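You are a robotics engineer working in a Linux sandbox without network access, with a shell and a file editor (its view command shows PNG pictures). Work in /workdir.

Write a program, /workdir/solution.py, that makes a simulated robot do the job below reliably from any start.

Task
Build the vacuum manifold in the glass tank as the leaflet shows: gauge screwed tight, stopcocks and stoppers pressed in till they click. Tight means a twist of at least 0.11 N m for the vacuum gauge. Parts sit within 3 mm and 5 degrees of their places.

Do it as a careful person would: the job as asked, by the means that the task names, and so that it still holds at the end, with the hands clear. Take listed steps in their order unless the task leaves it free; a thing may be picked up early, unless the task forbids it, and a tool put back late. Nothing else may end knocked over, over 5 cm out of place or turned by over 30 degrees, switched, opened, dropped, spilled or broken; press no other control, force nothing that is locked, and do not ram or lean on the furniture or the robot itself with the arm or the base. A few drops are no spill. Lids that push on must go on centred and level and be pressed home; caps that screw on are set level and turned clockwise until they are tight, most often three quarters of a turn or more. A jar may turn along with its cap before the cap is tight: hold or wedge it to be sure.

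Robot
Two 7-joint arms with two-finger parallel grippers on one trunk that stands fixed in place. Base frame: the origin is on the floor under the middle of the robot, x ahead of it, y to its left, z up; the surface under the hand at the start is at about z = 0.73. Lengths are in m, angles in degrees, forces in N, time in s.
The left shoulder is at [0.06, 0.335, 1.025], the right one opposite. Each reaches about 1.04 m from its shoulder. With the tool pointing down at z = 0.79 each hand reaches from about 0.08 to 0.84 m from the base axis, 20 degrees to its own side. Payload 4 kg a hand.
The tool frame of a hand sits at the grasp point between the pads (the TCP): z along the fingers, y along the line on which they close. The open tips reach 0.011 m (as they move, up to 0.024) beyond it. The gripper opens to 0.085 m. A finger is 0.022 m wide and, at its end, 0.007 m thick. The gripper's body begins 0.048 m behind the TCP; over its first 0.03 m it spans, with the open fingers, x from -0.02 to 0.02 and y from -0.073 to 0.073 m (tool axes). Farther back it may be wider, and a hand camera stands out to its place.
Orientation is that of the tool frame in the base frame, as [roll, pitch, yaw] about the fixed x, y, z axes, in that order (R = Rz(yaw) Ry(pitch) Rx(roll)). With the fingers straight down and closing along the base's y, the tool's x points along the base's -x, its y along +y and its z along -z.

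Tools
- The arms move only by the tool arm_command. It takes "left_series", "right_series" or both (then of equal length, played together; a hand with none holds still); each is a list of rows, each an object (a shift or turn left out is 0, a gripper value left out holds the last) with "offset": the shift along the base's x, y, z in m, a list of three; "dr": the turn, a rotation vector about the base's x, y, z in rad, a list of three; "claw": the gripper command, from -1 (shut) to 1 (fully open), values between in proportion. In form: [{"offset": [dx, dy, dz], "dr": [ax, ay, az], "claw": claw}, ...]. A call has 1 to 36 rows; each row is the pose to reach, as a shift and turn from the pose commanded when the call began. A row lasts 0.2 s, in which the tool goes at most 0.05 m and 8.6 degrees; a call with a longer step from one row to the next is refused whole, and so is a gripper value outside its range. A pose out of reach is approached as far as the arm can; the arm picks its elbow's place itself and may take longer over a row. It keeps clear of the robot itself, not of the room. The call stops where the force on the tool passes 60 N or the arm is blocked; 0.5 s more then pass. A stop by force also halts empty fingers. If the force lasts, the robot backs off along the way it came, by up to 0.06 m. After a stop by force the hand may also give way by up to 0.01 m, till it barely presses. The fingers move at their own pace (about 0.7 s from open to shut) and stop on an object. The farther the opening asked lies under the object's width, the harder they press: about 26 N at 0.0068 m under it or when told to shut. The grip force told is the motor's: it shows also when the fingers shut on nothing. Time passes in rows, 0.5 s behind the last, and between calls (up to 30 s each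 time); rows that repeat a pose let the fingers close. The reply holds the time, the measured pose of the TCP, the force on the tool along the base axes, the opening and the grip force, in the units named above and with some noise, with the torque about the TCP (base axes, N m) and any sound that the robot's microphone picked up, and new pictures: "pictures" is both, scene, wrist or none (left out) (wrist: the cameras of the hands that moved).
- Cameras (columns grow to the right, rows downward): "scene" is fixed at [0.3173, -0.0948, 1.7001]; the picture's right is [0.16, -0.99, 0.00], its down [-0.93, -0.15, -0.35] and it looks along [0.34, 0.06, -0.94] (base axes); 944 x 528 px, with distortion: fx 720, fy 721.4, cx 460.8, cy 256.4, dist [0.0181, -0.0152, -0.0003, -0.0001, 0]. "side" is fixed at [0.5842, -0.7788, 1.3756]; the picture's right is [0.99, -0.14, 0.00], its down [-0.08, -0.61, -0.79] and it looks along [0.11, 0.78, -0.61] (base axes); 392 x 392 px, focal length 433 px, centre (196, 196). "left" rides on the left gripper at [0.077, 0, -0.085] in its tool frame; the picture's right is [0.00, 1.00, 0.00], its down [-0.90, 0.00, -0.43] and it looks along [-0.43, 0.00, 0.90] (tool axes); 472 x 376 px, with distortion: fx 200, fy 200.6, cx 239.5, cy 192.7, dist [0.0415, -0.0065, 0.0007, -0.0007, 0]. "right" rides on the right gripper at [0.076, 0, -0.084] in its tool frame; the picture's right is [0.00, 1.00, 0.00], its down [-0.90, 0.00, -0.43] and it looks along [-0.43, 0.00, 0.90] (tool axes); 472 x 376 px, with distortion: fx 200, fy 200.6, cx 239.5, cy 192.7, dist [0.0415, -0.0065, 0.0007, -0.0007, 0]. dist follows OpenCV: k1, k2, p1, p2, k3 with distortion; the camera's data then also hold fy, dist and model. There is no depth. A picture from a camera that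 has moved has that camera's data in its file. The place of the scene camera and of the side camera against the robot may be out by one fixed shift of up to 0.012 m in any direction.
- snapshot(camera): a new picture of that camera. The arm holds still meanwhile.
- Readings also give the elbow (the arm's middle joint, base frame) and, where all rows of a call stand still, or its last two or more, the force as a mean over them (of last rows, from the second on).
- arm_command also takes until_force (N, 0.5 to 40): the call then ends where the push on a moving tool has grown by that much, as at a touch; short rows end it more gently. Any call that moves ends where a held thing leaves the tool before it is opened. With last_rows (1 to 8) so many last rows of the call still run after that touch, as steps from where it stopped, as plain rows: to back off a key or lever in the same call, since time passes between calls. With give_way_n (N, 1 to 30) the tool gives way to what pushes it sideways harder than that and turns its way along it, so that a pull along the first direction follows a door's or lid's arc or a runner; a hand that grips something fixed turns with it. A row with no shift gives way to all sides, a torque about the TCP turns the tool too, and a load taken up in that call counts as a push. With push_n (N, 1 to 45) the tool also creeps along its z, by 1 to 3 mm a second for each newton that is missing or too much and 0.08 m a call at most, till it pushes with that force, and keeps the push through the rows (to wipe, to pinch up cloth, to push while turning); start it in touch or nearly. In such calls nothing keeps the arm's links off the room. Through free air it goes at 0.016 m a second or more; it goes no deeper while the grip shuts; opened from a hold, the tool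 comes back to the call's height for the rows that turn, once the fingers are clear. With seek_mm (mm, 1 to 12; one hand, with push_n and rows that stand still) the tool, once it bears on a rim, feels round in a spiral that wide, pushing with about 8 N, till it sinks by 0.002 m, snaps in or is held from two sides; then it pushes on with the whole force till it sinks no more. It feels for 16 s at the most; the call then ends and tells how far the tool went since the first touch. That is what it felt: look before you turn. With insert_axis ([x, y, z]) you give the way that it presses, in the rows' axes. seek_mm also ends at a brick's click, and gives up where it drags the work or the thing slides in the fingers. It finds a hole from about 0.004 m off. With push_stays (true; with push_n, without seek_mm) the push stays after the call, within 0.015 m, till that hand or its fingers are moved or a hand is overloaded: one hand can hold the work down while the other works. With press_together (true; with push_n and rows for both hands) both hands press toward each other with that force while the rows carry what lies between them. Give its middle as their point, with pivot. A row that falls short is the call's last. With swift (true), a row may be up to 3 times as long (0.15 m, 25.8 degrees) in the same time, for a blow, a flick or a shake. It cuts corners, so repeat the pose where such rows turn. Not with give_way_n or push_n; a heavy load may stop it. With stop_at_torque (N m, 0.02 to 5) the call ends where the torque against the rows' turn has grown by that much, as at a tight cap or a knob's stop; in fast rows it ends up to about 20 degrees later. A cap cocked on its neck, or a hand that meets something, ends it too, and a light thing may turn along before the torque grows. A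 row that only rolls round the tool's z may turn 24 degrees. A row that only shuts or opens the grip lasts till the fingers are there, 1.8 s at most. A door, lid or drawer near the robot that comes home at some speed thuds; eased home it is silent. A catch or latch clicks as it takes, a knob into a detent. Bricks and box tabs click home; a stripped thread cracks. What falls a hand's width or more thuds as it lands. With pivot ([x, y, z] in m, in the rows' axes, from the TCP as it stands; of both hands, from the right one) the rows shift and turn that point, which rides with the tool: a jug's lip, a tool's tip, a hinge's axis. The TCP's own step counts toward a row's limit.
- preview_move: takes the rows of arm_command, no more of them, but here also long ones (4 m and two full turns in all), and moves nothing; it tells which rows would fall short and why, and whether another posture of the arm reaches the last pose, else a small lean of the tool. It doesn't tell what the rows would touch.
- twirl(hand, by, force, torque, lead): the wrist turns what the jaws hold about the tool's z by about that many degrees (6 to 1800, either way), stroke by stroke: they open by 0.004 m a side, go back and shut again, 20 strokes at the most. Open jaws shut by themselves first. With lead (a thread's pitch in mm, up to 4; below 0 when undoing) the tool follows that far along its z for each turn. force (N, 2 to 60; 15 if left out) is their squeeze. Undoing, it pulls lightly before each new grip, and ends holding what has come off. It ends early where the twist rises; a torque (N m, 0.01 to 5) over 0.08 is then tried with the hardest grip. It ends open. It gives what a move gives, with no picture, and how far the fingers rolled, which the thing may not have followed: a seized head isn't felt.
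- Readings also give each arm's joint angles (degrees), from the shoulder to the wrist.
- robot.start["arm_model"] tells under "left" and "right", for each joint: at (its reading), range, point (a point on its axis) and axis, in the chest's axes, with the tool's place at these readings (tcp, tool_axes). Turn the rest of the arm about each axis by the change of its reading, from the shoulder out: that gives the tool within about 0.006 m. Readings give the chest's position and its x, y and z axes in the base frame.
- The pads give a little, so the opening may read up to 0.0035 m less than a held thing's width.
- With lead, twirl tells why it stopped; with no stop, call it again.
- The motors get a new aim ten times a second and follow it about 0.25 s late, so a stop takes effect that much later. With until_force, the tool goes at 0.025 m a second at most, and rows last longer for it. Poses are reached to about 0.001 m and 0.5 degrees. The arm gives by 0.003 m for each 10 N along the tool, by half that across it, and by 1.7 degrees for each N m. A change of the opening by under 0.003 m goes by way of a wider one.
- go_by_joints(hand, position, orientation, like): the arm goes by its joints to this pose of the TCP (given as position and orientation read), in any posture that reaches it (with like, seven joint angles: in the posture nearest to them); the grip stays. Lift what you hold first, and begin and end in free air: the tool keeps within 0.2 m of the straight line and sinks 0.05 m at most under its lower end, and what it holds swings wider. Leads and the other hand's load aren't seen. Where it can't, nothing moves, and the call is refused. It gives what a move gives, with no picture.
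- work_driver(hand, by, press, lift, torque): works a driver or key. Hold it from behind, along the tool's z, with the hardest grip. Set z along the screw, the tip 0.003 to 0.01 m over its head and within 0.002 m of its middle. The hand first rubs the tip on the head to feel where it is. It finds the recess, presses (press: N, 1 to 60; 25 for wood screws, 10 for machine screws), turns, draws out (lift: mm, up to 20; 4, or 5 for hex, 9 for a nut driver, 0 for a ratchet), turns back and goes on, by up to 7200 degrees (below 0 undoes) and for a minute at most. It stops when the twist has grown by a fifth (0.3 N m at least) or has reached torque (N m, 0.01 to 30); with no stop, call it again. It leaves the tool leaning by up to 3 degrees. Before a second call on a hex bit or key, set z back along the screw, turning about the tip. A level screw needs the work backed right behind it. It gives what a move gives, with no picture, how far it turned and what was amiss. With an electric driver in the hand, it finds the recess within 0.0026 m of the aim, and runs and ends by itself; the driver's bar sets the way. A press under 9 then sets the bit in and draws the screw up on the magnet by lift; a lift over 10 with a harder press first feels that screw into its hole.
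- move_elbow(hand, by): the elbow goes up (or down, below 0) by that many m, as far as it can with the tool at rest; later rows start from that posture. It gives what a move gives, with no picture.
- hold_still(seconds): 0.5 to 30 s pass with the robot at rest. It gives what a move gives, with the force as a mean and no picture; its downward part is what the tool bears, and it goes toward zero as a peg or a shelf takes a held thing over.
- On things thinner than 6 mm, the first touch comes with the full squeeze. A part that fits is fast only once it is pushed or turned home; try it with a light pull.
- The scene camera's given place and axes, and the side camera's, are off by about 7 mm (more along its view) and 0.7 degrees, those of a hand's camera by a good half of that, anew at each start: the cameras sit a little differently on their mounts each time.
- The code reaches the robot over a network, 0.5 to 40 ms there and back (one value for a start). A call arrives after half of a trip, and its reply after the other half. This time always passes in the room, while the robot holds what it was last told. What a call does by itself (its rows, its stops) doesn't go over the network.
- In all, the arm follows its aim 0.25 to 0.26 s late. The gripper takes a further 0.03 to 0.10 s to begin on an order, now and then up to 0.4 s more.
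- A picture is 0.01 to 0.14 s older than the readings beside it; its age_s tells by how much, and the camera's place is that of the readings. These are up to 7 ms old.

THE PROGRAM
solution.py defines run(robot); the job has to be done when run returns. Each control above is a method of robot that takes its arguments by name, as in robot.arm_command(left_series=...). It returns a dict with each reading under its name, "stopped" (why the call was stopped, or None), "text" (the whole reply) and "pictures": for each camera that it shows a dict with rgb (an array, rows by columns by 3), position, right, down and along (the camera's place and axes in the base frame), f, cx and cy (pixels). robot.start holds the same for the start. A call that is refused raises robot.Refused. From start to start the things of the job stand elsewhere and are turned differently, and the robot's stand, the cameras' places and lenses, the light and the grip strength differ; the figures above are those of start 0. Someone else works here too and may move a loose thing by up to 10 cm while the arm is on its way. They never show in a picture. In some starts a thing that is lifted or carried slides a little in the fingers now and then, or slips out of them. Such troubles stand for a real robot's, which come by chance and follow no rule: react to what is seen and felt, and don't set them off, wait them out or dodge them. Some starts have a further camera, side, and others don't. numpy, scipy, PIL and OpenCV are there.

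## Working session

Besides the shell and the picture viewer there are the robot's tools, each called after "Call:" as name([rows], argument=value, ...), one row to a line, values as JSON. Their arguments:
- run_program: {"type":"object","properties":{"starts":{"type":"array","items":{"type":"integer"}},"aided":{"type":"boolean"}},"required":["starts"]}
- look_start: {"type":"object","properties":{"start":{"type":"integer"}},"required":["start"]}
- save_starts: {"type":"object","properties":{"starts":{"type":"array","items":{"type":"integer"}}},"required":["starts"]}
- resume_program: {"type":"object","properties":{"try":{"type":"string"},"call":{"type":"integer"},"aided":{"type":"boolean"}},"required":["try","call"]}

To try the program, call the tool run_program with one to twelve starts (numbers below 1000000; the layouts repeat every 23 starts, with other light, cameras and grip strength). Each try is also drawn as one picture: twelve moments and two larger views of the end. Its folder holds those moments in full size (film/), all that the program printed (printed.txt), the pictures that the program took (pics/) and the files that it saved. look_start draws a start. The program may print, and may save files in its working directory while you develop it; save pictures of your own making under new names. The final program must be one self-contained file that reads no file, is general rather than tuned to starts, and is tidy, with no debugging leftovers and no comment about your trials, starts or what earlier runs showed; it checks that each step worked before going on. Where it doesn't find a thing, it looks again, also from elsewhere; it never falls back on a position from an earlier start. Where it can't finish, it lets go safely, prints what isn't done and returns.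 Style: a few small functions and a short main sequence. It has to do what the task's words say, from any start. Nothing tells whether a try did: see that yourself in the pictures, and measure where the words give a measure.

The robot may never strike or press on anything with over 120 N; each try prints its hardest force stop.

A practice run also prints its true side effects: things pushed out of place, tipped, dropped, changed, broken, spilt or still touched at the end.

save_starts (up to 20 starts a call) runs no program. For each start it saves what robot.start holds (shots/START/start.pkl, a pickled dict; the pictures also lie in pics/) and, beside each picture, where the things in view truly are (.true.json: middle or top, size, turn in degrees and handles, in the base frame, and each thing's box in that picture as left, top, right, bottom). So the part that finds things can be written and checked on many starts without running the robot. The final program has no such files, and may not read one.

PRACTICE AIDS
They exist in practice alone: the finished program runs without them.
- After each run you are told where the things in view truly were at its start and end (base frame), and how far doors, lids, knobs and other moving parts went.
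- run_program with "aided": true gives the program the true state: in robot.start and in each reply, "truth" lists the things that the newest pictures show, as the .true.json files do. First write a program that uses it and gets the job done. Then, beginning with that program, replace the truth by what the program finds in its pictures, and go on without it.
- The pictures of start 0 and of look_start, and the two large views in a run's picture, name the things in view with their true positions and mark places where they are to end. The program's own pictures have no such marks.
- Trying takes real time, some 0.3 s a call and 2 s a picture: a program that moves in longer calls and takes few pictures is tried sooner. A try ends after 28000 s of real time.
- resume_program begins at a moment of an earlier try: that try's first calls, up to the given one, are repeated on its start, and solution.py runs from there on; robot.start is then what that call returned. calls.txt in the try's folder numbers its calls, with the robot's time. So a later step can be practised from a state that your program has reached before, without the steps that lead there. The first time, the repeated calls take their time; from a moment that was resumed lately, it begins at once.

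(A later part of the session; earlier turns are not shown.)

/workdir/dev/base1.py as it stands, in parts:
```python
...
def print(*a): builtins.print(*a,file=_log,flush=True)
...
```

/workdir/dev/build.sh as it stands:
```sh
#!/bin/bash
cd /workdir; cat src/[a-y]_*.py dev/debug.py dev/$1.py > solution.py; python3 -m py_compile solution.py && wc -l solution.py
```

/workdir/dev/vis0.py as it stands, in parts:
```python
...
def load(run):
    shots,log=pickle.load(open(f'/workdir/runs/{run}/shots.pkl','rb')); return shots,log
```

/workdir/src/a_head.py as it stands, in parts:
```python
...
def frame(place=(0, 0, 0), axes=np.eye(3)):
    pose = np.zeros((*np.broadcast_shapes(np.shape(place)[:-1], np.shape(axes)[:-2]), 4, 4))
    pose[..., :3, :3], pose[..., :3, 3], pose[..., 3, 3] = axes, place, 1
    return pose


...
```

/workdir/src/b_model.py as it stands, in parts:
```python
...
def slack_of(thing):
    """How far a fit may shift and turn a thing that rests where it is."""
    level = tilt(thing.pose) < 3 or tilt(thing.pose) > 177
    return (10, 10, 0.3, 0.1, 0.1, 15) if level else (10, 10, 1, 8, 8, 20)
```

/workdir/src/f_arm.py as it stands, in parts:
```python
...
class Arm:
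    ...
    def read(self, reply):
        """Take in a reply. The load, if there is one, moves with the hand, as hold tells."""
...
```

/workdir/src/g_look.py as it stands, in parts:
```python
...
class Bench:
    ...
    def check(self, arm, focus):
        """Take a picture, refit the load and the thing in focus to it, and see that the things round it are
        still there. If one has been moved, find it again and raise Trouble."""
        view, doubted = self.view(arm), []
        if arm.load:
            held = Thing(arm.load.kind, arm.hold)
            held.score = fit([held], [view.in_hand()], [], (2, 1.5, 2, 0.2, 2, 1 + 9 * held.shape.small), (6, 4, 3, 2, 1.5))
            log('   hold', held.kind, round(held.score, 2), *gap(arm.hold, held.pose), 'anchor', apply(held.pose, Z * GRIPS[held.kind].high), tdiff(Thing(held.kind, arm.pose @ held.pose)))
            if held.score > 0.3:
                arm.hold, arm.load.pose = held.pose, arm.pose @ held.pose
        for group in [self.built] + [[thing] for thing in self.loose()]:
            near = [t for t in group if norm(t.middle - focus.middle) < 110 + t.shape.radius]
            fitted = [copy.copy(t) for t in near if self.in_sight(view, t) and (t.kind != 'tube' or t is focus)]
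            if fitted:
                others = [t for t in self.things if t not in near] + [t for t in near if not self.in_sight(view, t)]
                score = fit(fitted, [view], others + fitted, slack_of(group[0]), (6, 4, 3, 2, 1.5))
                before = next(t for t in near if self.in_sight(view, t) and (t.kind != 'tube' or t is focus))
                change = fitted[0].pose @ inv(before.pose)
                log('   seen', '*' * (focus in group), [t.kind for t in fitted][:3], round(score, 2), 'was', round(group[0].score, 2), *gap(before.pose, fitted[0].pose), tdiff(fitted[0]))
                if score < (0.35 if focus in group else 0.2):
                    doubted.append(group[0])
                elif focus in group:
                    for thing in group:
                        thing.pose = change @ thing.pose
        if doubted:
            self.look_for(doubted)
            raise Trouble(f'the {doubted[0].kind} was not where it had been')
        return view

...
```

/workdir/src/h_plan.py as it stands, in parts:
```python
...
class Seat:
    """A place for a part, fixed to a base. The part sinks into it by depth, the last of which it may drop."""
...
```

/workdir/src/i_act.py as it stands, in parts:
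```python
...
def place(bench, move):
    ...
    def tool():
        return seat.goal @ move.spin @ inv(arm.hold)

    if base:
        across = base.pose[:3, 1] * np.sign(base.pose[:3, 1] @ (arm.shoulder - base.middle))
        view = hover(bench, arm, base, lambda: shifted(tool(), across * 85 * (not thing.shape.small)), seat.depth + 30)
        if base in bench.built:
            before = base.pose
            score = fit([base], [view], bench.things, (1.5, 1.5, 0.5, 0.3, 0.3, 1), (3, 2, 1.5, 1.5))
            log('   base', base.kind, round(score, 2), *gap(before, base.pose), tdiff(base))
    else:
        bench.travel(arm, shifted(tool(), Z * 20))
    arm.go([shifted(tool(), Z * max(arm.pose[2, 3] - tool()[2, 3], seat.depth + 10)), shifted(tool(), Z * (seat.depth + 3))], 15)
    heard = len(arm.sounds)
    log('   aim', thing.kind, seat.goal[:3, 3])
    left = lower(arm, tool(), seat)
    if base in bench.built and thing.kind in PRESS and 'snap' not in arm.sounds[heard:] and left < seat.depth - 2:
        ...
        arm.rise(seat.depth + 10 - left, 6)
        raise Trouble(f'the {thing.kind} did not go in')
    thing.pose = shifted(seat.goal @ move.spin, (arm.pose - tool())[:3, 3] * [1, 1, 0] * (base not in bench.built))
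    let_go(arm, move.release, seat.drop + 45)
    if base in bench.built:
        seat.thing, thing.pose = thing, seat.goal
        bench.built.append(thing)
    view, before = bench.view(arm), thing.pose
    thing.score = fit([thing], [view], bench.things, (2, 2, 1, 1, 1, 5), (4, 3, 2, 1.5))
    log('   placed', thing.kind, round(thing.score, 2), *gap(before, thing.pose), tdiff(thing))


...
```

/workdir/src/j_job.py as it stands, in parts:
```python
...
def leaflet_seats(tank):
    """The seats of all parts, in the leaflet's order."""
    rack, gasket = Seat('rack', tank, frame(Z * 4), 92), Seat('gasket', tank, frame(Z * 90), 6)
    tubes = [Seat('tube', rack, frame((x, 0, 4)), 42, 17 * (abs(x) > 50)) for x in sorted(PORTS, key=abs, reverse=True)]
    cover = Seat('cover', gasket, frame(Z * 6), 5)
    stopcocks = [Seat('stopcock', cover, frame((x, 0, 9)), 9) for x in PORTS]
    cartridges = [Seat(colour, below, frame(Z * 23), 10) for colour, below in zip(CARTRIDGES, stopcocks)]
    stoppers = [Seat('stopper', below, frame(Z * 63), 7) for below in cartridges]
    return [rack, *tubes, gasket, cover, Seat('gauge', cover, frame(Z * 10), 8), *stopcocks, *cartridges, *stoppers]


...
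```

```bash
cd /workdir; python3 - <<'E'
import re
def sub(f,a,b,n=1):
    s=open(f).read(); assert a in s,(f,a); open(f,'w').write(s.replace(a,b) if n==0 else s.replace(a,b,n))
sub('src/j_job.py',"Seat('rack', tank, frame(Z * 4), 92)","Seat('rack', tank, frame(Z * 12), 84)")
sub('src/j_job.py',"42, 17 * (abs(x) > 50))","42, 9 * (abs(x) > 50))")
sub('src/g_look.py',"(2, 1.5, 2, 0.2, 2, 1 + 9 * held.shape.small)","(2, 1.5, 2, 0.2, 2, 10) if held.shape.small else (0.1, 0.1, 0.1, 0.01, 0.01, 0.01)")
sub('src/b_model.py',"(10, 10, 0.3, 0.1, 0.1, 15)","(10, 10, 0.02, 0.01, 0.01, 15)")
sub('src/i_act.py',"(1.5, 1.5, 0.5, 0.3, 0.3, 1)","(1.5, 1.5, 0.02, 0.01, 0.01, 1)")
sub('src/i_act.py',"(2, 2, 1, 1, 1, 5)","(2, 2, 0.02, 0.01, 0.01, 5)")
E
cat > dev/sub.py <<'E'
def sub(f,a,b,n=1):
    f='/workdir/'+f; s=open(f).read(); assert a in s,(f,a); open(f,'w').write(s.replace(a,b) if n==0 else s.replace(a,b,n))
E
bash dev/build.sh m2
```

```text
1594 solution.py
```

Call:
run_program(starts=[6], aided=true)

```text
start 6: the program ran to its end; ended at 736 s after 540 calls; force stops 0; side effects: none; picture: runs/023_start6/film.png
truly, at the start (base frame, m): manifold tank middle [0.655, 0.027, 0.778], turned -90.0 degrees; collecting rack middle [0.513, 0.238, 0.77], turned 176.0 degrees; tank gasket middle [0.482, 0.08, 0.735], turned -108.0 degrees; manifold cover middle [0.473, -0.267, 0.739], turned 104.0 degrees; collecting tube middle [0.654, 0.312, 0.771], turned -92.0 degrees; orange cartridge middle [0.766, 0.202, 0.765], turned -5.0 degrees; collecting tube middle [0.653, 0.276, 0.771], turned -92.0 degrees; green cartridge middle [0.549, 0.333, 0.765], turned -126.0 degrees; collecting tube middle [0.652, 0.24, 0.771], turned -92.0 degrees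; purple cartridge middle [0.761, 0.126, 0.765], turned -153.0 degrees; collecting tube middle [0.65, 0.204, 0.771], turned -92.0 degrees; yellow cartridge middle [0.754, -0.038, 0.765], turned -92.0 degrees; vacuum gauge middle [0.75, -0.138, 0.75], turned 75.0 degrees; stopcock middle [0.572, -0.059, 0.746], turned -8.0 degrees; cartridge stopper middle [0.487, -0.132, 0.739], turned 58.0 degrees; stopcock middle [0.647, -0.285, 0.746], turned -26.0 degrees
truly, at the end (base frame, m): manifold tank middle [0.654, 0.027, 0.778], turned -89.0 degrees; collecting rack middle [0.653, 0.026, 0.782], turned -89.0 degrees; tank gasket middle [0.654, 0.027, 0.825], turned -89.0 degrees; manifold cover middle [0.653, 0.026, 0.835], turned -89.0 degrees; collecting tube middle [0.655, -0.048, 0.783], turned -108.0 degrees; orange cartridge middle [0.766, 0.202, 0.765], turned -5.0 degrees; collecting tube middle [0.652, 0.066, 0.783], turned -157.0 degrees; green cartridge middle [0.549, 0.333, 0.765], turned -126.0 degrees; collecting tube middle [0.653, -0.014, 0.783], turned 176.0 degrees; purple cartridge middle [0.761, 0.126, 0.765], turned -153.0 degrees; collecting tube middle [0.653, 0.1, 0.783], turned -111.0 degrees; yellow cartridge middle [0.754, -0.038, 0.765], turned -92.0 degrees; vacuum gauge middle [0.653, 0.026, 0.856], turned 96.0 degrees; stopcock middle [0.572, -0.059, 0.746], turned -8.0 degrees; cartridge stopper middle [0.487, -0.132, 0.739], turned 58.0 degrees; stopcock middle [0.647, -0.285, 0.746], turned -26.0 degrees
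EXC rew_in(bench, seat.thing)
    ~~~~~~~~^^^^^^^^^^^^^^^^^^^
  File "solution.py", line 1423, in screw_in
    raise Trouble('the gauge did not get tight')
<run_path>.Trouble: the gauge did not get tight

real 753
```

```bash
cd /workdir; sed -n '64,330p' runs/023_start6/log.txt | grep -v "seen  \|snap" | sed 's/ F \[.*\] Mz [-0-9.]*//; s/ q \[.*\] el [0-9.]*//; s/  */ /g' | cut -c1-150 | grep -v "arm 2 p" | head -170
```

```text
[78 122] l arm 17 p [ 327.9 458.6 1010.9] w 85.5
[79 126] r arm 16 p [732.7 -85.9 868.9] w 85.2
[82 128] r arm 9 p [726.6 -83.4 861.8] w 85.2
[85 131] r arm 7 p [704.3 -33.3 869.6] w 85.2
[88 133] r arm 7 p [ 719.4 -145.8 857.4] w 85.2
[91 138] r arm 20 p [ 721.9 -184.8 867.7] w 85.2
[93 138] preview right hand would fall short: row 32 (row 32: joint 4 at its end (1 is at the shoulder); short by 0.002 m and 327.0 degrees; another p
[95 140] r arm 5 p [ 717.1 -149.5 857.2] w 85.2
[97 140] preview right hand would fall short: row 35 (row 35: joint 4 at its end (1 is at the shoulder); short by 0.003 m and 331.0 degrees; another p
[99 147] r arm 31 p [ 715.1 -111.5 856.8] w 85.2
[102 149] r arm 7 p [ 731.2 -104.5 854.2] w 85.2
[103 149] hem stopper [566.1 96.6 739.5] 0.0 1.2
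[103 149] hem stopper [ 810.9 -241.1 739.5] 7.5 3.6
[103 149] hem stopcock [572.7 -56.8 746.5] 1.0 1.5
[103 149] hem stopcock [ 558.7 -134.2 746.5] 0.0 0.0
[103 149] hem stopcock [ 647.6 -283.6 746.5] 0.5 0.5
[103 149] hem orange [765.4 201.3 765. ] 1.1 1.1
[103 149] hem stopper [ 581.2 -220.1 739.5] 0.0 0.0
[103 149] hem stopper [ 487.1 -132.3 739.5] 0.0 0.0
[103 149] hem purple [760.8 125.3 765. ] 1.3 1.3
[103 149] hem green [548.6 332.5 765. ] 0.0 0.0
[103 149] hem stopcock [ 773.4 -241.3 746.5] 2.3 2.3
[103 149] hem yellow [753.5 -38.7 765. ] 1.6 2.4
[103 149] hem gauge [ 750.3 -138.4 750. ] 1.0 1.0
[103 149] CHECKPOINT 103
[104 162] r arm 15 p [ 329.7 -459.9 1009.3] w 85.2
[105 162] preview left hand would fall short: row 26, 27, 28, 29, 30, 31, 32, 33, 34, 35, 36 (row 26: joint 6, 7 at its end (1 is at the shoulder); sh
[106 162] MOVE rack [512.7 236.9 770.5] 0 left 1.1 lean 0 open 36 36 to seat
[107 167] l arm 19 p [514.8 236.8 849.7] w 36.3
[108 167] seen * ['rack'] 0.76 was 0.69 [0.9 1. 0. ] [ 0. -0. -0.2] T[-0.6 0.2 -0.5] tilt 0 dyaw 0.4
[109 168] l arm 3 p [512.1 238.5 836.7] w 36.3
[111 171] l arm 6 until_force=4 p [514.2 239. 817.3] w 36.3
[115 175] l arm 1 p [514.2 237.1 817.7] w 14.3
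[116 176] l arm 3 p [514.6 237.5 836.8] w 14.3
[117 180] l arm 15 p [570.5 26.3 943.3] w 14.3
[118 180] hold rack 0.56 [-0.1 0. -0. ] [-0. -0. 0.] anchor [-0.7 0. 6.7] T[ 0.3 -0.3 -0.1] tilt 0 dyaw -0.4
[118 180] seen * ['tank'] 0.84 was 0.77 [ 0.3 -0.6 0. ] [-0. -0. 0.1] T[ 0.3 0.9 -0. ] tilt 0 dyaw -0.1
[118 180] base tank 0.86 [ 0. -0. 0.] [-0. -0. -0.] T[ 0.3 0.9 -0. ] tilt 0 dyaw -0.1
[119 182] l arm 9 p [654.4 26.8 919.6] w 14.3
[119 182] aim rack [654.7 26.1 742. ]
[123 187] l arm 8 until_force=2.5 p [654.6 26.4 909.5] w 14.3
[124 191] l arm 17 until_force=2.5 p [655.3 26. 833.7] w 14.3
[125 193] l arm 6 until_force=2.5 p [656.1 25.9 830. ] w 14.3 stopped in row 6 (left hand): the force on the tool changed 
[126 194] l arm 6 push_n=4 p [656.1 25.9 830. ] w 14.3
[126 194] left 0.3 off [ 0.6 -0.3] []
[127 196] l arm 1 p [656.1 25.9 830. ] w 35.9
[128 197] l arm 5 p [656.5 26.1 873.3] w 35.9
[129 197] placed rack 0.75 [ 0.1 -1. 0. ] [-0. 0. -0.1] T[ 0.1 0.9 -0.5] tilt 0 dyaw -0.0
[129 197] CHECKPOINT 129
[130 197] MOVE tube [650.3 203.7 771. ] 0 left 6.6 lean 0 open 38 21 to seat
[131 203] l arm 12 p [651.2 205.6 860. ] w 38.1
[132 203] seen * ['tube'] 0.94 was 0.8 [0.6 0.6 0. ] [0. 0. 0.5] T[-1. -0.3 -0. ] tilt 0
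[133 204] l arm 4 p [650.6 202.5 834.3] w 38.1
[135 206] l arm 4 until_force=4 p [650.3 204.1 825. ] w 38.1
[138 210] l arm 1 p [651.1 203.9 825. ] w 15.9
[139 211] l arm 5 p [650.3 202.8 868.3] w 15.9
[140 213] l arm 6 p [655.1 98. 928.8] w 15.9
[141 213] hold tube 0.88 [-1. 0.2 -0.6] [-0.1 -1.2 -5.5] anchor [ 0.2 -0. 15.9] T[-1. -0.8 -0.4] tilt 1
[141 213] seen * ['tank', 'rack'] 0.87 was 0.77 [0.7 0.5 0. ] [0. 0. 0.2] T[-0.5 0.4 -0. ] tilt 0 dyaw -0.3
[142 214] l arm 3 p [655.6 99.4 909.2] w 15.9
[143 214] hold tube 0.9 [-0.1 -0.3 -0.5] [-0.1 -0.2 -5.2] anchor [ 0.4 -0.6 15.5] T[-0.9 -0.6 -0.2] tilt 2
[143 214] seen * ['tank', 'rack'] 0.82 was 0.77 [ 0.4 -0. 0. ] [0. 0. 0.] T[-0.9 0.4 -0. ] tilt 0 dyaw -0.3
[143 214] base rack 0.87 [ 0. -0. 0.] [ 0. 0. -0.] T[-1.1 0.5 -0.5] tilt 0 dyaw -0.2
[144 216] l arm 4 p [654.9 99.1 882.5] w 15.9
[144 216] aim tube [655.9 98.5 746. ]
[149 222] l arm 9 until_force=2.5 p [654.5 99.3 876.1] w 15.9 stopped in row 9 (left hand): the force on the tool changed 
[150 224] l arm 7 until_force=2.5 p [655.4 99.3 849.2] w 15.9
[151 225] l arm 5 until_force=2.5 p [656.5 100.3 845.3] w 15.9
[151 225] left -0.2 off [1.2 0.9] []
[152 226] l arm 1 p [656.5 100.3 845.4] w 20.9
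[153 228] l arm 6 p [654.9 100.7 899.2] w 20.9
[154 228] placed tube 0.9 [ 0.4 -0.1 0. ] [0. 0. 0.1] T[-1.2 0.6 -0.5] tilt 0
[154 228] CHECKPOINT 154
[155 228] preview left hand would fall short: row 34, 35, 36 (row 34: joint 7 at its end (1 is at the shoulder); short by 0.001 m and 46.0 degrees; an
[156 228] preview left hand would fall short: row 16, 17, 18, 19, 20, 21 (row 16: joint 7 at its end (1 is at the shoulder); short by 0.001 m and 54.0
[157 228] preview left hand would fall short: row 34, 35, 36 (row 34: joint 7 at its end (1 is at the shoulder); short by 0.002 m and 46.0 degrees; an
[158 228] preview left hand would fall short: row 16, 17, 18, 19, 20, 21 (row 16: joint 7 at its end (1 is at the shoulder); short by 0.001 m and 56.0
[159 228] preview left hand would fall short: row 16, 17, 18, 19, 20, 21 (row 16: joint 7 at its end (1 is at the shoulder); short by 0.002 m and 61.0
[160 228] preview left hand would fall short: row 34, 35, 36 (row 34: joint 7 at its end (1 is at the shoulder); short by 0.005 m and 45.0 degrees; an
[161 228] MOVE tube [653.6 311.2 771. ] 0 left 8.5 lean 8 open 38 21 to seat
[162 232] l arm 7 p [654.3 311.6 854.4] w 38.1
[163 232] seen * ['tube'] 0.94 was 0.79 [1.1 1.2 0. ] [ 0. 0. -0.4] T[-0.7 -0.4 -0. ] tilt 0
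[164 233] l arm 3 p [654.1 316.3 836. ] w 38.1
[165 234] l arm 4 until_force=4 p [653.7 315.7 823.4] w 37.7
[167 237] l arm 1 p [654.7 315.4 825.4] w 15.5
[168 238] l arm 5 p [654.6 316.3 867.9] w 15.5
[169 241] l arm 12 p [656.4 -45.3 932.9] w 15.5
[170 241] hold tube 0.88 [-0.6 -0.2 -0.6] [-0. -0.8 -3.8] anchor [ 1.2 -0.9 16.7] T[-1. -0.7 -0.1] tilt 0
[170 241] seen * ['tank', 'rack'] 0.7 was 0.77 [-0.6 0.1 0. ] [-0. 0. -0.2] T[-0.4 0.3 -0. ] tilt 0 dyaw -0.1
[171 242] l arm 3 p [653.9 -44.3 909.2] w 15.5
[172 242] hold tube 0.88 [ 0.1 -0.2 -0.5] [-0. -0. -0.2] anchor [ 1.3 -1.1 16.2] T[-1.2 0.1 -0.9] tilt 1
[172 242] seen * ['tank', 'rack'] 0.67 was 0.77 [-0.1 0.2 0. ] [0. 0. 0.] T[-0.3 0. -0. ] tilt 0 dyaw -0.1
[172 242] base rack 0.55 [ 0.2 -0. 0. ] [ 0. -0. 0.1] T[-0.7 0.1 -0.5] tilt 0 dyaw -0.1
[173 244] l arm 3 p [655.8 -41.9 879.7] w 15.5
[173 244] aim tube [655.8 -47.1 746. ]
[178 250] l arm 8 until_force=2.5 p [654.9 -42.3 875.2] w 15.5
[179 252] l arm 7 until_force=2.5 p [654. -44.3 849.2] w 15.5
[180 253] l arm 4 until_force=2.5 p [654.9 -44.2 845.5] w 15.5
[180 253] left -0.3 off [ 0.2 -0.9] []
[181 254] l arm 1 p [656.2 -43.1 845.5] w 20.8
[182 256] l arm 6 p [654.8 -42. 901.4] w 20.8
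[183 256] placed tube 0.86 [-0.1 -1.4 0. ] [ 0. -0. 0.1] T[-0.7 0.5 -0.5] tilt 0
[183 256] CHECKPOINT 183
[184 256] MOVE tube [652.6 275.4 771. ] 0 left 6.9 lean 0 open 38 27 to seat
[185 259] l arm 9 p [654.4 271.7 861.9] w 37.4
[186 259] seen * ['tube'] 0.93 was 0.7 [0.9 0.9 0. ] [0. 0. 0.2] T[-0.5 -0.3 -0. ] tilt 0
[187 260] l arm 3 p [652.6 277.4 845.7] w 37.4
[188 260] seen * ['tube'] 0.95 was 0.7 [ 0.3 -0.1 0. ] [-0. 0. 1.4] T[-0.8 -0.2 -0. ] tilt 0
[189 262] l arm 3 p [653.7 276. 833.7] w 37.4
[190 263] l arm 6 until_force=4 p [653.1 278. 816.8] w 37.4
[192 266] l arm 1 p [653.9 276. 815.5] w 16.1
[193 267] l arm 5 p [655.4 277.2 860.8] w 16.1
[194 270] l arm 11 p [653. 65.1 919.2] w 16.1
[195 270] hold tube 0.88 [-1.8 -1. -0.9] [-0.1 -1.2 -1.3] anchor [-0.4 -1.1 6.1] T[-1.6 0.2 -0.6] tilt 0
[195 270] seen * ['tank', 'rack'] 0.78 was 0.77 [ 0.1 -0.5 0. ] [ 0. -0. 0.] T[-0.4 0.5 -0. ] tilt 0 dyaw -0.1
[196 271] l arm 3 p [654.4 65.8 898.1] w 16.1
[197 271] hold tube 0.88 [0.3 0.1 0.1] [-0. -0.1 -2.6] anchor [ 0.1 -1.1 6.2] T[-0.8 1.1 -0.4] tilt 1
[197 271] seen * ['tank', 'rack'] 0.77 was 0.77 [-0.1 -0.3 0. ] [ 0. -0. -0.1] T[-0.3 0.8 -0. ] tilt 0 dyaw -0.1
[197 271] base rack 0.67 [-0. -0.1 -0. ] [ 0. -0. -0.] T[-0.7 1. -0.5] tilt 0 dyaw -0.0
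[198 273] l arm 4 p [656.6 65.9 872. ] w 16.1
[198 273] aim tube [655.6 65. 746. ]
[202 278] l arm 8 until_force=2.5 p [655.8 66.4 865. ] w 16.1
[203 280] l arm 8 until_force=2.5 p [655. 66. 831.5] w 16.1
[204 282] l arm 6 until_force=2.5 p [654.9 66.2 827.7] w 16.1 stopped in row 6 (left hand): the force on the tool changed 
[204 282] left 0.5 off [-0.4 0.1] []
[205 283] l arm 1 p [654.9 66.2 827.5] w 26.8
[206 284] l arm 5 p [654.7 66.8 872.9] w 26.8
[207 284] placed tube 0.91 [-1.3 -0.2 0. ] [0. 0. 0.3] T[-1.4 0.2 0.5] tilt 0
[207 284] CHECKPOINT 207
[208 284] MOVE tube [651.6 239.8 771. ] 0 left 5.0 lean 0 open 38 21 to seat
[209 287] l arm 9 p [649.8 238.9 863.1] w 38.0
[210 287] seen * ['tube'] 0.94 was 0.74 [0.8 1.1 0. ] [0. 0. 1.1] T[-0.4 0.1 -0. ] tilt 0
[212 288] seen * ['tube'] 0.96 was 0.74 [ 0.2 -0.1 0. ] [0. 0. 1.9] T[-0.6 0.1 -0. ] tilt 0
[213 290] l arm 3 p [653.5 241.1 833.8] w 38.0
[214 291] l arm 6 until_force=4 p [654.1 240.9 817.6] w 38.0
[218 295] l arm 1 p [652.6 241.6 815.5] w 15.8
[219 297] l arm 5 p [652.4 239.6 859.4] w 15.8
[220 300] l arm 15 p [655.5 -10.7 920. ] w 15.8
[221 300] hold tube 0.83 [-1.7 -1.1 -1.3] [-0. -1.1 0.5] anchor [ 0.5 -1.1 5.7] T[-1.6 0.8 -0.8] tilt 0
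[221 300] seen * ['tank', 'rack'] 0.72 was 0.77 [0.1 0.1 0. ] [ 0. -0. -0.1] T[-0.4 0.7 -0. ] tilt 0 dyaw -0.0
[222 302] l arm 3 p [653.4 -13.3 898.5] w 15.8
[223 302] hold tube 0.88 [ 0.2 -0.1 -0.1] [ 0. -0.1 -0. ] anchor [ 0.8 -1.2 5.6] T[-1.6 1.5 -0.4] tilt 1
[223 302] seen * ['tank', 'rack'] 0.7 was 0.77 [0.1 0.1 0. ] [-0. -0. -0.] T[-0.5 0.6 -0. ] tilt 0 dyaw 0.0
[223 302] base rack 0.58 [-0.3 0.1 0. ] [ 0. -0. 0.3] T[-0.6 0.8 -0.5] tilt 0 dyaw -0.2
[224 303] l arm 4 p [656.7 -14. 871.2] w 15.8
[224 303] aim tube [655.7 -14.8 746. ]
[229 309] l arm 9 until_force=2.5 p [656.6 -13.2 863.4] w 15.8
[230 311] l arm 8 until_force=2.5 p [657.5 -12.7 830.3] w 15.8
[231 313] l arm 6 until_force=2.5 p [656.1 -14.1 827.7] w 15.8 stopped in row 6 (left hand): the force on the tool changed 
[231 313] left 1.1 off [-0.5 -0.5] []
[232 314] l arm 1 p [656.1 -14.1 827.7] w 20.9
[233 316] l arm 5 p [656.8 -13.6 872.8] w 20.9
[234 316] placed tube 0.96 [-1. 0.1 0. ] [-0. -0. -0.1] T[-0.7 0.6 0.5] tilt 1
[234 316] CHECKPOINT 234
[235 316] preview left hand would fall short: row 27, 28, 29, 30, 31, 32, 33, 34, 35, 36 (row 27: joint 7 at its end (1 is at the shoulder); short by 
[236 316] preview left hand would fall short: row 14, 15, 16, 17, 18, 19, 20, 21, 22, 23, 24, 25, 26, 27, 28, 29 (row 14: joint 6, 7 at its end (1 is 
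[237 320] l arm 16 p [ 330. 461.4 1007.4] w 20.9
[238 320] preview right hand would fall short: row 28, 29, 30, 31 (row 28: joint 6 at its end (1 is at the shoulder); short by 0.301 m and 15.0 degree
[239 320] MOVE gasket [481.7 79.8 735.5] 0 left 11.3 lean 25 open 82 82 to seat
```

```bash
cd /workdir; sed -n '/MOVE gasket/,$p' runs/023_start6/log.txt | grep -v "seen  \|snap" | sed 's/ q \[.*\] el [0-9.]*//; s/  */ /g' | cut -c1-170 | grep -v "arm 2 p" | head -105; grep -n "preview" runs/023_start6/log.txt | sed -n '4,16p' | cut -c1-330
```

```text
[239 320] MOVE gasket [481.7 79.8 735.5] 0 left 11.3 lean 25 open 82 82 to seat
[240 323] l arm 12 p [484.7 84.2 867.7] w 82.5 F [0.7, 0.6, -0.1] Mz 0.02
[241 323] seen * ['gasket'] 0.77 was 0.79 [0.7 0.1 0. ] [ 0. -0. 0.2] T[-0.4 0.1 -0.5] tilt 0 dyaw -0.1
[242 325] l arm 6 p [482.4 88.7 772. ] w 82.5 F [0.0, -0.7, -0.7] Mz 0.04
[243 325] seen * ['gasket'] 0.87 was 0.79 [ 0.4 -0.3 0. ] [-0. 0. -0.1] T[-0.8 0.4 -0.5] tilt 0 dyaw -0.0
[244 326] l arm 3 p [485.9 85.6 759.5] w 82.5 F [-0.7, 0.1, -0.1] Mz -0.01
[246 328] l arm 3 until_force=4 p [485.1 87.2 754.7] w 82.5 F [0.0, 0.4, 0.1] Mz -0.02
[250 332] l arm 1 p [484.8 87.1 755. ] w 59.8 F [-0.4, 0.3, 2.8] Mz -0.01
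[251 334] l arm 3 p [485.1 86.3 774.3] w 59.8 F [-0.7, -0.1, -0.2] Mz -0.02
[252 335] l arm 6 p [568.6 34. 880. ] w 59.8 F [-0.6, -0.1, -0.8] Mz -0.04
[253 335] hold gasket 0.74 [-0. -0.2 0. ] [ 0. -0. -0.] anchor [ 1.1 -0.2 16. ] T[-0.7 0.7 -0.5] tilt 0 dyaw 0.1
[253 335] seen * ['rack'] 0.56 was 0.77 [-1.6 1.2 0. ] [-0. 0. 0.4] T[ 0. -0.5 -0.5] tilt 0 dyaw -0.6
[253 335] base tank 0.94 [ 1.8 -0.6 0. ] [-0. -0. -0.4] T[-0.8 -0. -0. ] tilt 0 dyaw 0.0
[254 338] l arm 9 p [658.2 35.4 854.2] w 59.8 F [0.4, 0.4, -0.2] Mz 0.0
[254 338] aim gasket [655.8 27. 820. ]
[257 341] l arm 9 until_force=2.5 p [654.8 35.6 851. ] w 59.8 F [0.6, 0.1, -0.6] Mz -0.01 stopped in row 6 (left hand): the force on the tool changed 
[258 348] l arm 3 push_n=5 seek_mm=4 p [654.6 34.9 847. ] w 59.8 F [0.4, 0.0, 1.8] Mz -0.14 the left tool went since the first touch: [-0.0002, -0.0003, -0.0026] stopped 
[259 349] l arm 4 until_force=2.5 p [654.6 34.8 846.8] w 59.8 F [-0.4, -1.0, 0.1] Mz -0.05 stopped in row 3 (left hand): the force on the tool changed 
[260 351] l arm 6 push_n=5 p [654.8 34.6 846.5] w 59.8 F [-1.1, 1.0, 5.7] Mz -0.3
[260 351] left 1.5 off [-0.8 -0.1] []
[261 353] l arm 1 p [654.9 34.6 846.4] w 82.2 F [-0.2, -1.3, -0.3] Mz 0.01
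[262 355] l arm 5 p [654.9 35.5 888.4] w 82.2 F [-0.6, -1.1, -0.4] Mz -0.01
[263 355] placed gasket 0.62 [-0.5 -0.1 0. ] [ 0. 0. -0.] T[-0.3 0. -0.5] tilt 0 dyaw 0.0
[263 355] CHECKPOINT 263
[264 359] l arm 15 p [ 331.3 459.8 1010.6] w 82.2 F [-0.8, 0.6, -0.2] Mz -0.01
[265 359] MOVE cover [ 472.8 -267.3 739. ] 0 right 2.6 lean 0 open 82 82 to seat
[266 363] r arm 21 p [ 473.3 -268.4 839.3] w 82.6 F [1.5, 0.3, -0.1] Mz 0.02
[267 363] seen * ['cover'] 0.96 was 0.77 [0.3 0.7 0. ] [0. 0. 0.] T[-0.1 -0.3 -0. ] tilt 0 dyaw -0.5
[268 365] r arm 5 p [ 473.4 -265. 773.5] w 82.6 F [-0.3, -0.6, 0.8] Mz -0.02
[269 365] seen * ['cover'] 0.88 was 0.77 [ 0.3 -0.4 0. ] [ 0. 0. -0.] T[-0.4 0.1 -0. ] tilt 0 dyaw -0.5
[270 366] r arm 3 p [ 473.5 -266.7 763.4] w 82.6 F [0.3, 0.6, 0.4] Mz 0.01
[271 367] r arm 3 until_force=4 p [ 473.4 -266.4 757.7] w 82.6 F [0.5, -0.1, 0.2] Mz -0.03
[274 371] r arm 1 p [ 473.2 -267.1 757. ] w 60.0 F [0.8, -0.6, 0.1] Mz -0.01
[275 372] r arm 3 p [ 473.2 -267.3 778.1] w 60.0 F [0.0, 0.7, -2.1] Mz 0.01
[276 377] r arm 24 p [570.9 26.7 885.8] w 60.0 F [0.8, -0.2, -1.7] Mz 0.0
[277 377] hold cover 0.52 [-0. -0.1 0. ] [-0. -0. -0.] anchor [-0. -0.1 9. ] T[0.2 0.4 0.2] tilt 0 dyaw -0.1
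[277 377] seen * ['gasket'] 0.69 was 0.77 [-0.2 0. -0. ] [-0. 0. -0.1] T[-0.1 0. -0.5] tilt 0 dyaw 0.1
[277 377] base gasket 0.71 [ 0. 0. -0.] [-0. 0. 0.] T[-0.1 0. -0.5] tilt 0 dyaw 0.1
[278 380] r arm 9 p [654.5 27.8 864.2] w 60.0 F [-0.3, -0.6, -1.9] Mz 0.02
[278 380] aim cover [655.1 27. 826. ]
[283 385] r arm 8 until_force=2.5 p [655.8 25.6 857.8] w 60.0 F [-0.7, -0.2, -1.8] Mz 0.03 stopped in row 5 (right hand): the force on the tool changed
[284 402] r arm 3 push_n=5 seek_mm=4 p [654.6 28.2 852.7] w 60.0 F [5.0, 5.0, 3.1] Mz 0.24 the right tool went since the first touch: [-0.0014, 0.002, -0.0043]
[285 404] r arm 6 push_n=10 p [654.4 28.1 852.7] w 60.0 F [2.6, 4.7, 8.1] Mz 0.24
[285 404] left -0.3 off [-0.8 1.1] []
[286 406] r arm 1 p [654.3 28.1 852.6] w 82.7 F [-0.1, 0.1, 0.3] Mz 0.0
[287 407] r arm 5 p [652.8 23.5 891. ] w 82.7 F [-0.3, 0.5, -1.3] Mz 0.06
[288 407] placed cover 0.9 [-0.7 -0.5 0. ] [-0. -0. 0.6] T[-0.4 0.5 -0. ] tilt 0 dyaw 0.5
[288 407] CHECKPOINT 288
[289 407] MOVE gauge [ 750.3 -138.4 750. ] 0 right 2.0 lean 8 open 59.7 59.7 to seat
[290 411] r arm 11 p [ 748.1 -137.6 870.6] w 59.5 F [-0.6, 0.7, 0.2] Mz -0.01
[291 411] seen * ['gauge'] 0.6 was 0.66 [-0.8 0.3 0. ] [-0. 0. 0.] T[ 0.5 0.1 -0. ] tilt 0
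[292 412] r arm 5 p [ 748.3 -138.6 803.7] w 59.5 F [-0.1, 0.0, 0.5] Mz 0.0
[293 412] seen * ['gauge'] 0.83 was 0.66 [ 0.1 -0. 0. ] [-0. 0. 0.] T[ 0.4 0.1 -0. ] tilt 0
[295 415] r arm 6 until_force=4 p [ 747.3 -140.1 775.3] w 59.5 F [-0.6, -0.5, -0.3] Mz -0.03
[298 418] r arm 1 p [ 748.2 -138.1 775.6] w 37.7 F [-0.3, -0.3, 0.9] Mz 0.01
[299 419] r arm 3 p [ 748.5 -138.9 795.5] w 37.7 F [-0.7, -0.3, 0.2] Mz 0.02
[300 422] r arm 9 p [653.6 27.2 922.8] w 37.7 F [0.9, -1.5, -1.1] Mz -0.04
[301 422] hold gauge 0.83 [-0.2 -0.2 -0.5] [-0. 0.2 1.7] anchor [ 0.2 -0.1 5.2] T[ 0.6 1.1 -0.6] tilt 1
[301 422] seen * ['tank', 'cover'] 0.68 was 0.77 [-1.2 -0.2 -0. ] [-0. 0. 0.1] T[-0.4 1.1 -0. ] tilt 0 dyaw 1.0
[301 422] base cover 0.68 [-0. -0. 0.] [-0. -0. -0.2] T[ 0.9 0.7 -0. ] tilt 0 dyaw 0.6
[302 423] r arm 4 p [651.3 27. 890.4] w 37.7 F [-0.7, 0.5, -0.8] Mz 0.04
[302 423] aim gauge [653.1 26.3 836. ]
[306 428] r arm 9 until_force=2.5 p [652.1 25.8 884.7] w 37.7 F [2.0, 1.9, 0.4] Mz 0.0
[307 430] r arm 5 until_force=2.5 p [652.1 25.9 884.5] w 37.7 F [0.9, -0.2, 0.9] Mz 0.05 stopped in row 2 (right hand): the force on the tool changed
[308 431] r arm 6 push_n=4 p [652.3 26. 884.5] w 37.7 F [-1.5, -0.5, 2.5] Mz 0.04
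[308 431] left 3.3 off [-0.1 0.2] []
[309 432] r arm 1 p [652.4 26.1 881.6] w 60.6 F [1.0, 1.2, 0.2] Mz 0.01
[310 434] r arm 5 p [652. 26.3 927.5] w 60.6 F [-0.2, 0.5, -0.2] Mz -0.01
[311 434] placed gauge 0.72 [-0.4 -0.6 0. ] [-0. 0. 0.] T[1.2 1.3 3. ] tilt 0
[311 434] stroke left 40 180.0
[312 438] r arm 16 p [ 330.8 -459.8 1007.1] w 60.6 F [-0.3, -0.6, -0.3] Mz -0.02
[313 443] l arm 22 p [653.2 26.9 914.3] w 50.3 F [0.6, 0.5, -0.2] Mz -0.01
[314 443] seen * ['cover', 'gauge'] 0.7 was 0.77 [ 0.2 -1.8 0. ] [0. 0. 0.7] T[ 0.7 2.5 -0. ] tilt 0 dyaw -0.1
[315 444] l arm 5 p [654.8 23. 885.3] w 50.3 F [0.8, -0.7, 0.5] Mz 0.03
[319 448] l arm 1 p [653.6 23.3 884.7] w 37.6 F [0.7, -0.3, 0.1] Mz -0.02
[320 453] l arm 20 push_n=5 stop_at_torque=0.2 p [652.9 28.9 884. ] w 37.6 F [-5.3, 7.5, 5.7] Mz 0.01
[321 457] l arm 19 push_n=5 stop_at_torque=0.2 p [656.9 25.4 883.5] w 37.6 F [1.2, 7.7, 4.6] Mz 0.0
[322 458] l hol 0 seconds=0.5 p [656.9 25.4 883.5] w 37.6 F [1.4, 7.4, 6.1] Mz -0.01
[322 458] twist 0.01
[323 460] l arm 1 p [657. 25.6 883.5] w 50.4 F [-0.6, -0.6, -1.3] Mz 0.0
[324 464] l arm 19 p [650.6 18.4 881.9] w 50.6 F [3.1, 1.5, 0.3] Mz -0.04
[325 469] l arm 19 p [651.4 22.7 884.7] w 50.4 F [-0.2, -0.7, 1.2] Mz -0.03
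[327 471] l arm 1 p [653.6 24.2 885.6] w 37.7 F [1.7, -1.1, 0.2] Mz 0.02
[328 476] l arm 20 push_n=5 stop_at_torque=0.2 p [653.3 28.2 885.3] w 37.7 F [-2.1, 6.7, 4.2] Mz 0.02
[329 480] l arm 19 push_n=5 stop_at_torque=0.2 p [655.4 25.7 884.8] w 37.7 F [0.4, 8.3, 5.4] Mz -0.02
[330 481] l hol 0 seconds=0.5 p [655.4 25.7 884.8] w 37.7 F [1.5, 7.9, 5.1] Mz -0.01
[330 481] twist -0.03
[331 482] l arm 1 p [655.4 25.8 884.8] w 50.4 F [0.0, 0.0, -1.0] Mz 0.02
[332 487] l arm 19 p [651.1 18.4 881.7] w 50.5 F [2.3, 0.6, -0.1] Mz -0.05
[333 491] l arm 19 p [651.8 22.8 884.4] w 50.6 F [-0.1, -0.6, 0.1] Mz -0.01
[335 493] l arm 1 p [653.6 23.8 884.7] w 37.7 F [1.0, 0.1, 0.6] Mz 0.02
[336 497] l arm 20 push_n=5 stop_at_torque=0.2 p [652.8 28.1 884.6] w 37.7 F [-1.2, 5.3, 4.4] Mz 0.02
[337 502] l arm 19 push_n=5 stop_at_torque=0.2 p [655.6 25.3 883.8] w 37.7 F [2.0, 7.4, 3.4] Mz 0.03
[338 503] l hol 0 seconds=0.5 p [655.6 25.3 883.8] w 37.7 F [2.1, 6.8, 4.3] Mz -0.02
[338 503] twist -0.04
[339 504] l arm 1 p [655.5 25.5 883.6] w 50.4 F [0.3, 0.0, -0.2] Mz -0.02
[340 508] l arm 19 p [651.1 18.8 882.9] w 50.8 F [2.8, 2.2, 0.1] Mz -0.02
[341 513] l arm 19 p [652.2 22.7 884.1] w 50.5 F [-0.9, -0.2, 0.7] Mz -0.03
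[343 515] l arm 1 p [653.3 24.1 885.7] w 37.7 F [2.8, -1.0, 1.5] Mz 0.0
[344 520] l arm 20 push_n=5 stop_at_torque=0.2 p [653. 28. 885.] w 37.7 F [-2.7, 4.7, 5.7] Mz 0.02
[345 524] l arm 19 push_n=5 stop_at_torque=0.2 p [655.5 25.5 884.4] w 37.7 F [2.2, 6.5, 5.0] Mz 0.05
[346 525] l hol 0 seconds=0.5 p [655.5 25.5 884.4] w 37.7 F [2.7, 5.8, 5.5] Mz -0.02
[346 525] twist -0.02
[347 526] l arm 1 p [655.5 25.7 884.3] w 50.3 F [0.1, -0.3, -0.6] Mz 0.0
[348 531] l arm 19 p [650.9 19.1 881.7] w 50.8 F [1.4, 2.0, 0.4] Mz 0.01
46:[53 70]   preview right hand would fall short: row 24, 25, 26, 27, 28, 29, 30, 31 (row 24: joint 7 at its end (1 is at the shoulder); short by 0.002 m and 52.0 degrees; another posture of the arm reaches the last pose)
47:[54 70]   preview right hand would fall short: row 28, 29, 30, 31, 32, 33, 34, 35, 36 (row 28: joint 7 at its end (1 is at the shoulder); short by 0.002 m and 59.0 degrees; another posture of the arm reaches the last pose)
48:[55 70]   preview right hand would fall short: row 28 (row 28: joint 7 at its end (1 is at the shoulder); short by 0.003 m and 51.0 degrees; another posture of the arm reaches the last pose)
49:[56 70]   preview right hand would fall short: row 23, 24, 25, 26, 27, 28, 29, 30, 31, 32, 33, 34, 35, 36 (row 23: joint 7 at its end (1 is at the shoulder); short by 0.002 m and 57.0 degrees; another posture of the arm reaches the last pose)
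75:[93 138]   preview right hand would fall short: row 32 (row 32: joint 4 at its end (1 is at the shoulder); short by 0.002 m and 327.0 degrees; another posture of the arm reaches the last pose)
78:[97 140]   preview right hand would fall short: row 35 (row 35: joint 4 at its end (1 is at the shoulder); short by 0.003 m and 331.0 degrees; another posture of the arm reaches the last pose)
98:[105 162]   preview left hand would fall short: row 26, 27, 28, 29, 30, 31, 32, 33, 34, 35, 36 (row 26: joint 6, 7 at its end (1 is at the shoulder); short by 0.003 m and 46.0 degrees; another posture of the arm reaches the last pose)
183:[155 228]   preview left hand would fall short: row 34, 35, 36 (row 34: joint 7 at its end (1 is at the shoulder); short by 0.001 m and 46.0 degrees; another posture of the arm reaches the last pose)
184:[156 228]   preview left hand would fall short: row 16, 17, 18, 19, 20, 21 (row 16: joint 7 at its end (1 is at the shoulder); short by 0.001 m and 54.0 degrees; another posture of the arm reaches the last pose)
185:[157 228]   preview left hand would fall short: row 34, 35, 36 (row 34: joint 7 at its end (1 is at the shoulder); short by 0.002 m and 46.0 degrees; another posture of the arm reaches the last pose)
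186:[158 228]   preview left hand would fall short: row 16, 17, 18, 19, 20, 21 (row 16: joint 7 at its end (1 is at the shoulder); short by 0.001 m and 56.0 degrees; another posture of the arm reaches the last pose)
187:[159 228]   preview left hand would fall short: row 16, 17, 18, 19, 20, 21 (row 16: joint 7 at its end (1 is at the shoulder); short by 0.002 m and 61.0 degrees; another posture of the arm reaches the last pose)
188:[160 228]   preview left hand would fall short: row 34, 35, 36 (row 34: joint 7 at its end (1 is at the shoulder); short by 0.005 m and 45.0 degrees; another posture of the arm reaches the last pose)
```

```bash
cd /workdir; sed -n '/^\[348/,$p' runs/023_start6/log.txt | grep  "push_n\|twist" | sed 's/ q \[.*\] el [0-9.]*//; s/  */ /g; s/push_n=5 stop_at_torque=0.2//' | cut -c1-230 | head -24; python3 - <<'E'
import pickle
s=pickle.load(open('/workdir/shots/6/start.pkl','rb')); m=s['arm_model']
print(m.keys()); print(m['left'])
E
```

```text
[355 544] l arm 20  p [651.8 26.3 884.9] w 37.7 F [-1.0, 0.9, 1.0] Mz -0.13 stopped in row 14 (left hand): the torque grew by the amount asked; the commanded pose is now the measured one
[356 545] twist -0.11
[362 553] l arm 20  p [653.2 23.3 885.7] w 37.5 F [0.2, 0.6, 0.4] Mz -0.11 stopped in row 3 (left hand): the torque grew by the amount asked; the commanded pose is now the measured one
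[363 554] twist -0.14
[368 559] l arm 20  p [653.4 24.5 886.3] w 37.6 F [1.4, 2.5, 0.2] Mz -0.14 stopped in row 3 (left hand): the torque grew by the amount asked; the commanded pose is now the measured one
[369 560] twist -0.14
[375 566] l arm 20  p [653.4 23.8 884.2] w 37.7 F [-0.3, -0.6, -0.2] Mz -0.12 stopped in row 3 (left hand): the torque grew by the amount asked; the commanded pose is now the measured one
[376 567] twist -0.16
[381 572] l arm 20  p [653.3 24.7 885.7] w 37.9 F [0.7, -0.8, 1.4] Mz -0.13 stopped in row 3 (left hand): the torque grew by the amount asked; the commanded pose is now the measured one
[382 573] twist -0.15
[388 580] l arm 20  p [653.2 24.1 884.6] w 37.5 F [1.3, -0.6, 0.5] Mz -0.19 stopped in row 3 (left hand): the torque grew by the amount asked; the commanded pose is now the measured one
[389 581] twist -0.09
[395 587] l arm 20  p [653.3 23.9 884.3] w 37.6 F [-0.1, -0.3, 0.1] Mz -0.15 stopped in row 3 (left hand): the torque grew by the amount asked; the commanded pose is now the measured one
[396 588] twist -0.09000000000000001
[404 596] l arm 20  p [654. 24.7 884.5] w 38.1 F [0.5, 0.2, 0.0] Mz -0.14 stopped in row 3 (left hand): the torque grew by the amount asked; the commanded pose is now the measured one
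[405 597] twist -0.13999999999999999
[413 605] l arm 20  p [653.3 24.8 885.3] w 37.9 F [0.7, 0.8, 0.6] Mz -0.13 stopped in row 3 (left hand): the torque grew by the amount asked; the commanded pose is now the measured one
[414 606] twist -0.07
[421 614] l arm 20  p [653.5 23.9 885.7] w 38.0 F [-1.1, 0.8, -0.5] Mz -0.16 stopped in row 3 (left hand): the torque grew by the amount asked; the commanded pose is now the measured one
[422 614] twist -0.16
[428 620] l arm 20  p [653.6 24. 884.7] w 37.7 F [1.7, -0.3, 0.4] Mz -0.18 stopped in row 3 (left hand): the torque grew by the amount asked; the commanded pose is now the measured one
[429 621] twist -0.18
[434 627] l arm 20  p [653.2 23.9 885.7] w 37.5 F [-0.6, 0.6, 0.1] Mz -0.15 stopped in row 3 (left hand): the torque grew by the amount asked; the commanded pose is now the measured one
[435 628] twist -0.11
dict_keys(['left', 'right'])
{'at': [-35.45, 24.85, -65.48, 82.11, 22.51, 87.17, 150.94], 'range': [[-175.0, 175.0], [-126.0, 126.0], [-175.0, 175.0], [2.0, 145.0], [-175.0, 175.0], [-117.0, 117.0], [-175.0, 175.0]], 'point': [[0.06, 0.33, -0.1284], [0.0569, 0.3344, 0.0], [0.1252, 0.3909, 0.1909], [0.1945, 0.4369, 0.3842], [0.3738, 0.3308, 0.3766], [0.4663, 0.2793, 0.3715], [0.4664, 0.2791, 0.2041]], 'axis': [[0.0, 0.0, -1.0], [-0.58, 0.8146, 0.0], [0.3424, 0.2438, 0.9074], [0.4319, 0.8169, -0.3824], [0.8735, -0.4844, -0.0482], [0.485, 0.8745, 0.0001], [0.0011, -0.0005, -1.0]], 'slides': [False, False, False, False, False, False, False], 'tcp': [0.4665, 0.279, 0.062], 'tool_axes': [[-1.0, -0.0009, -0.0011], [-0.0009, 1.0, -0.0005], [0.0011, -0.0005, -1.0]]}
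```

```bash
cd /workdir; grep -l "torque grew\|twirl\|twist" runs/0{0,1}*/log.txt; for r in 009 010 011 012 013; do echo == $r; grep -h "torque\|twist\|gauge" runs/${r}_start6/log.txt | tail -12 | cut -c1-260; done
```

```text
== 009
   T vacuum gauge [0.75, -0.138, 0.75] 75.0 0 [0.73, 0.77] 
   T vacuum gauge [0.657, 0.027, 0.864] 75.0 1 [0.844, 0.884] 
   T vacuum gauge [0.656, 0.026, 0.858] 155.0 0 [0.838, 0.878] 
   T vacuum gauge [0.656, 0.026, 0.856] 155.0 0 [0.836, 0.876] 
   T vacuum gauge [0.656, 0.026, 0.856] 155.0 0 [0.836, 0.876] 
== 010
   T vacuum gauge [0.656, 0.026, 0.856] 25.0 0 [0.836, 0.876] 
   T vacuum gauge [0.656, 0.026, 0.856] 24.0 0 [0.836, 0.876] 
   T vacuum gauge [0.655, 0.026, 0.856] 24.0 0 [0.836, 0.876] 
   T vacuum gauge [0.655, 0.026, 0.856] 24.0 0 [0.836, 0.876] 
   T vacuum gauge [0.655, 0.026, 0.856] 24.0 0 [0.836, 0.876] 
== 011
== 012
== 013
```

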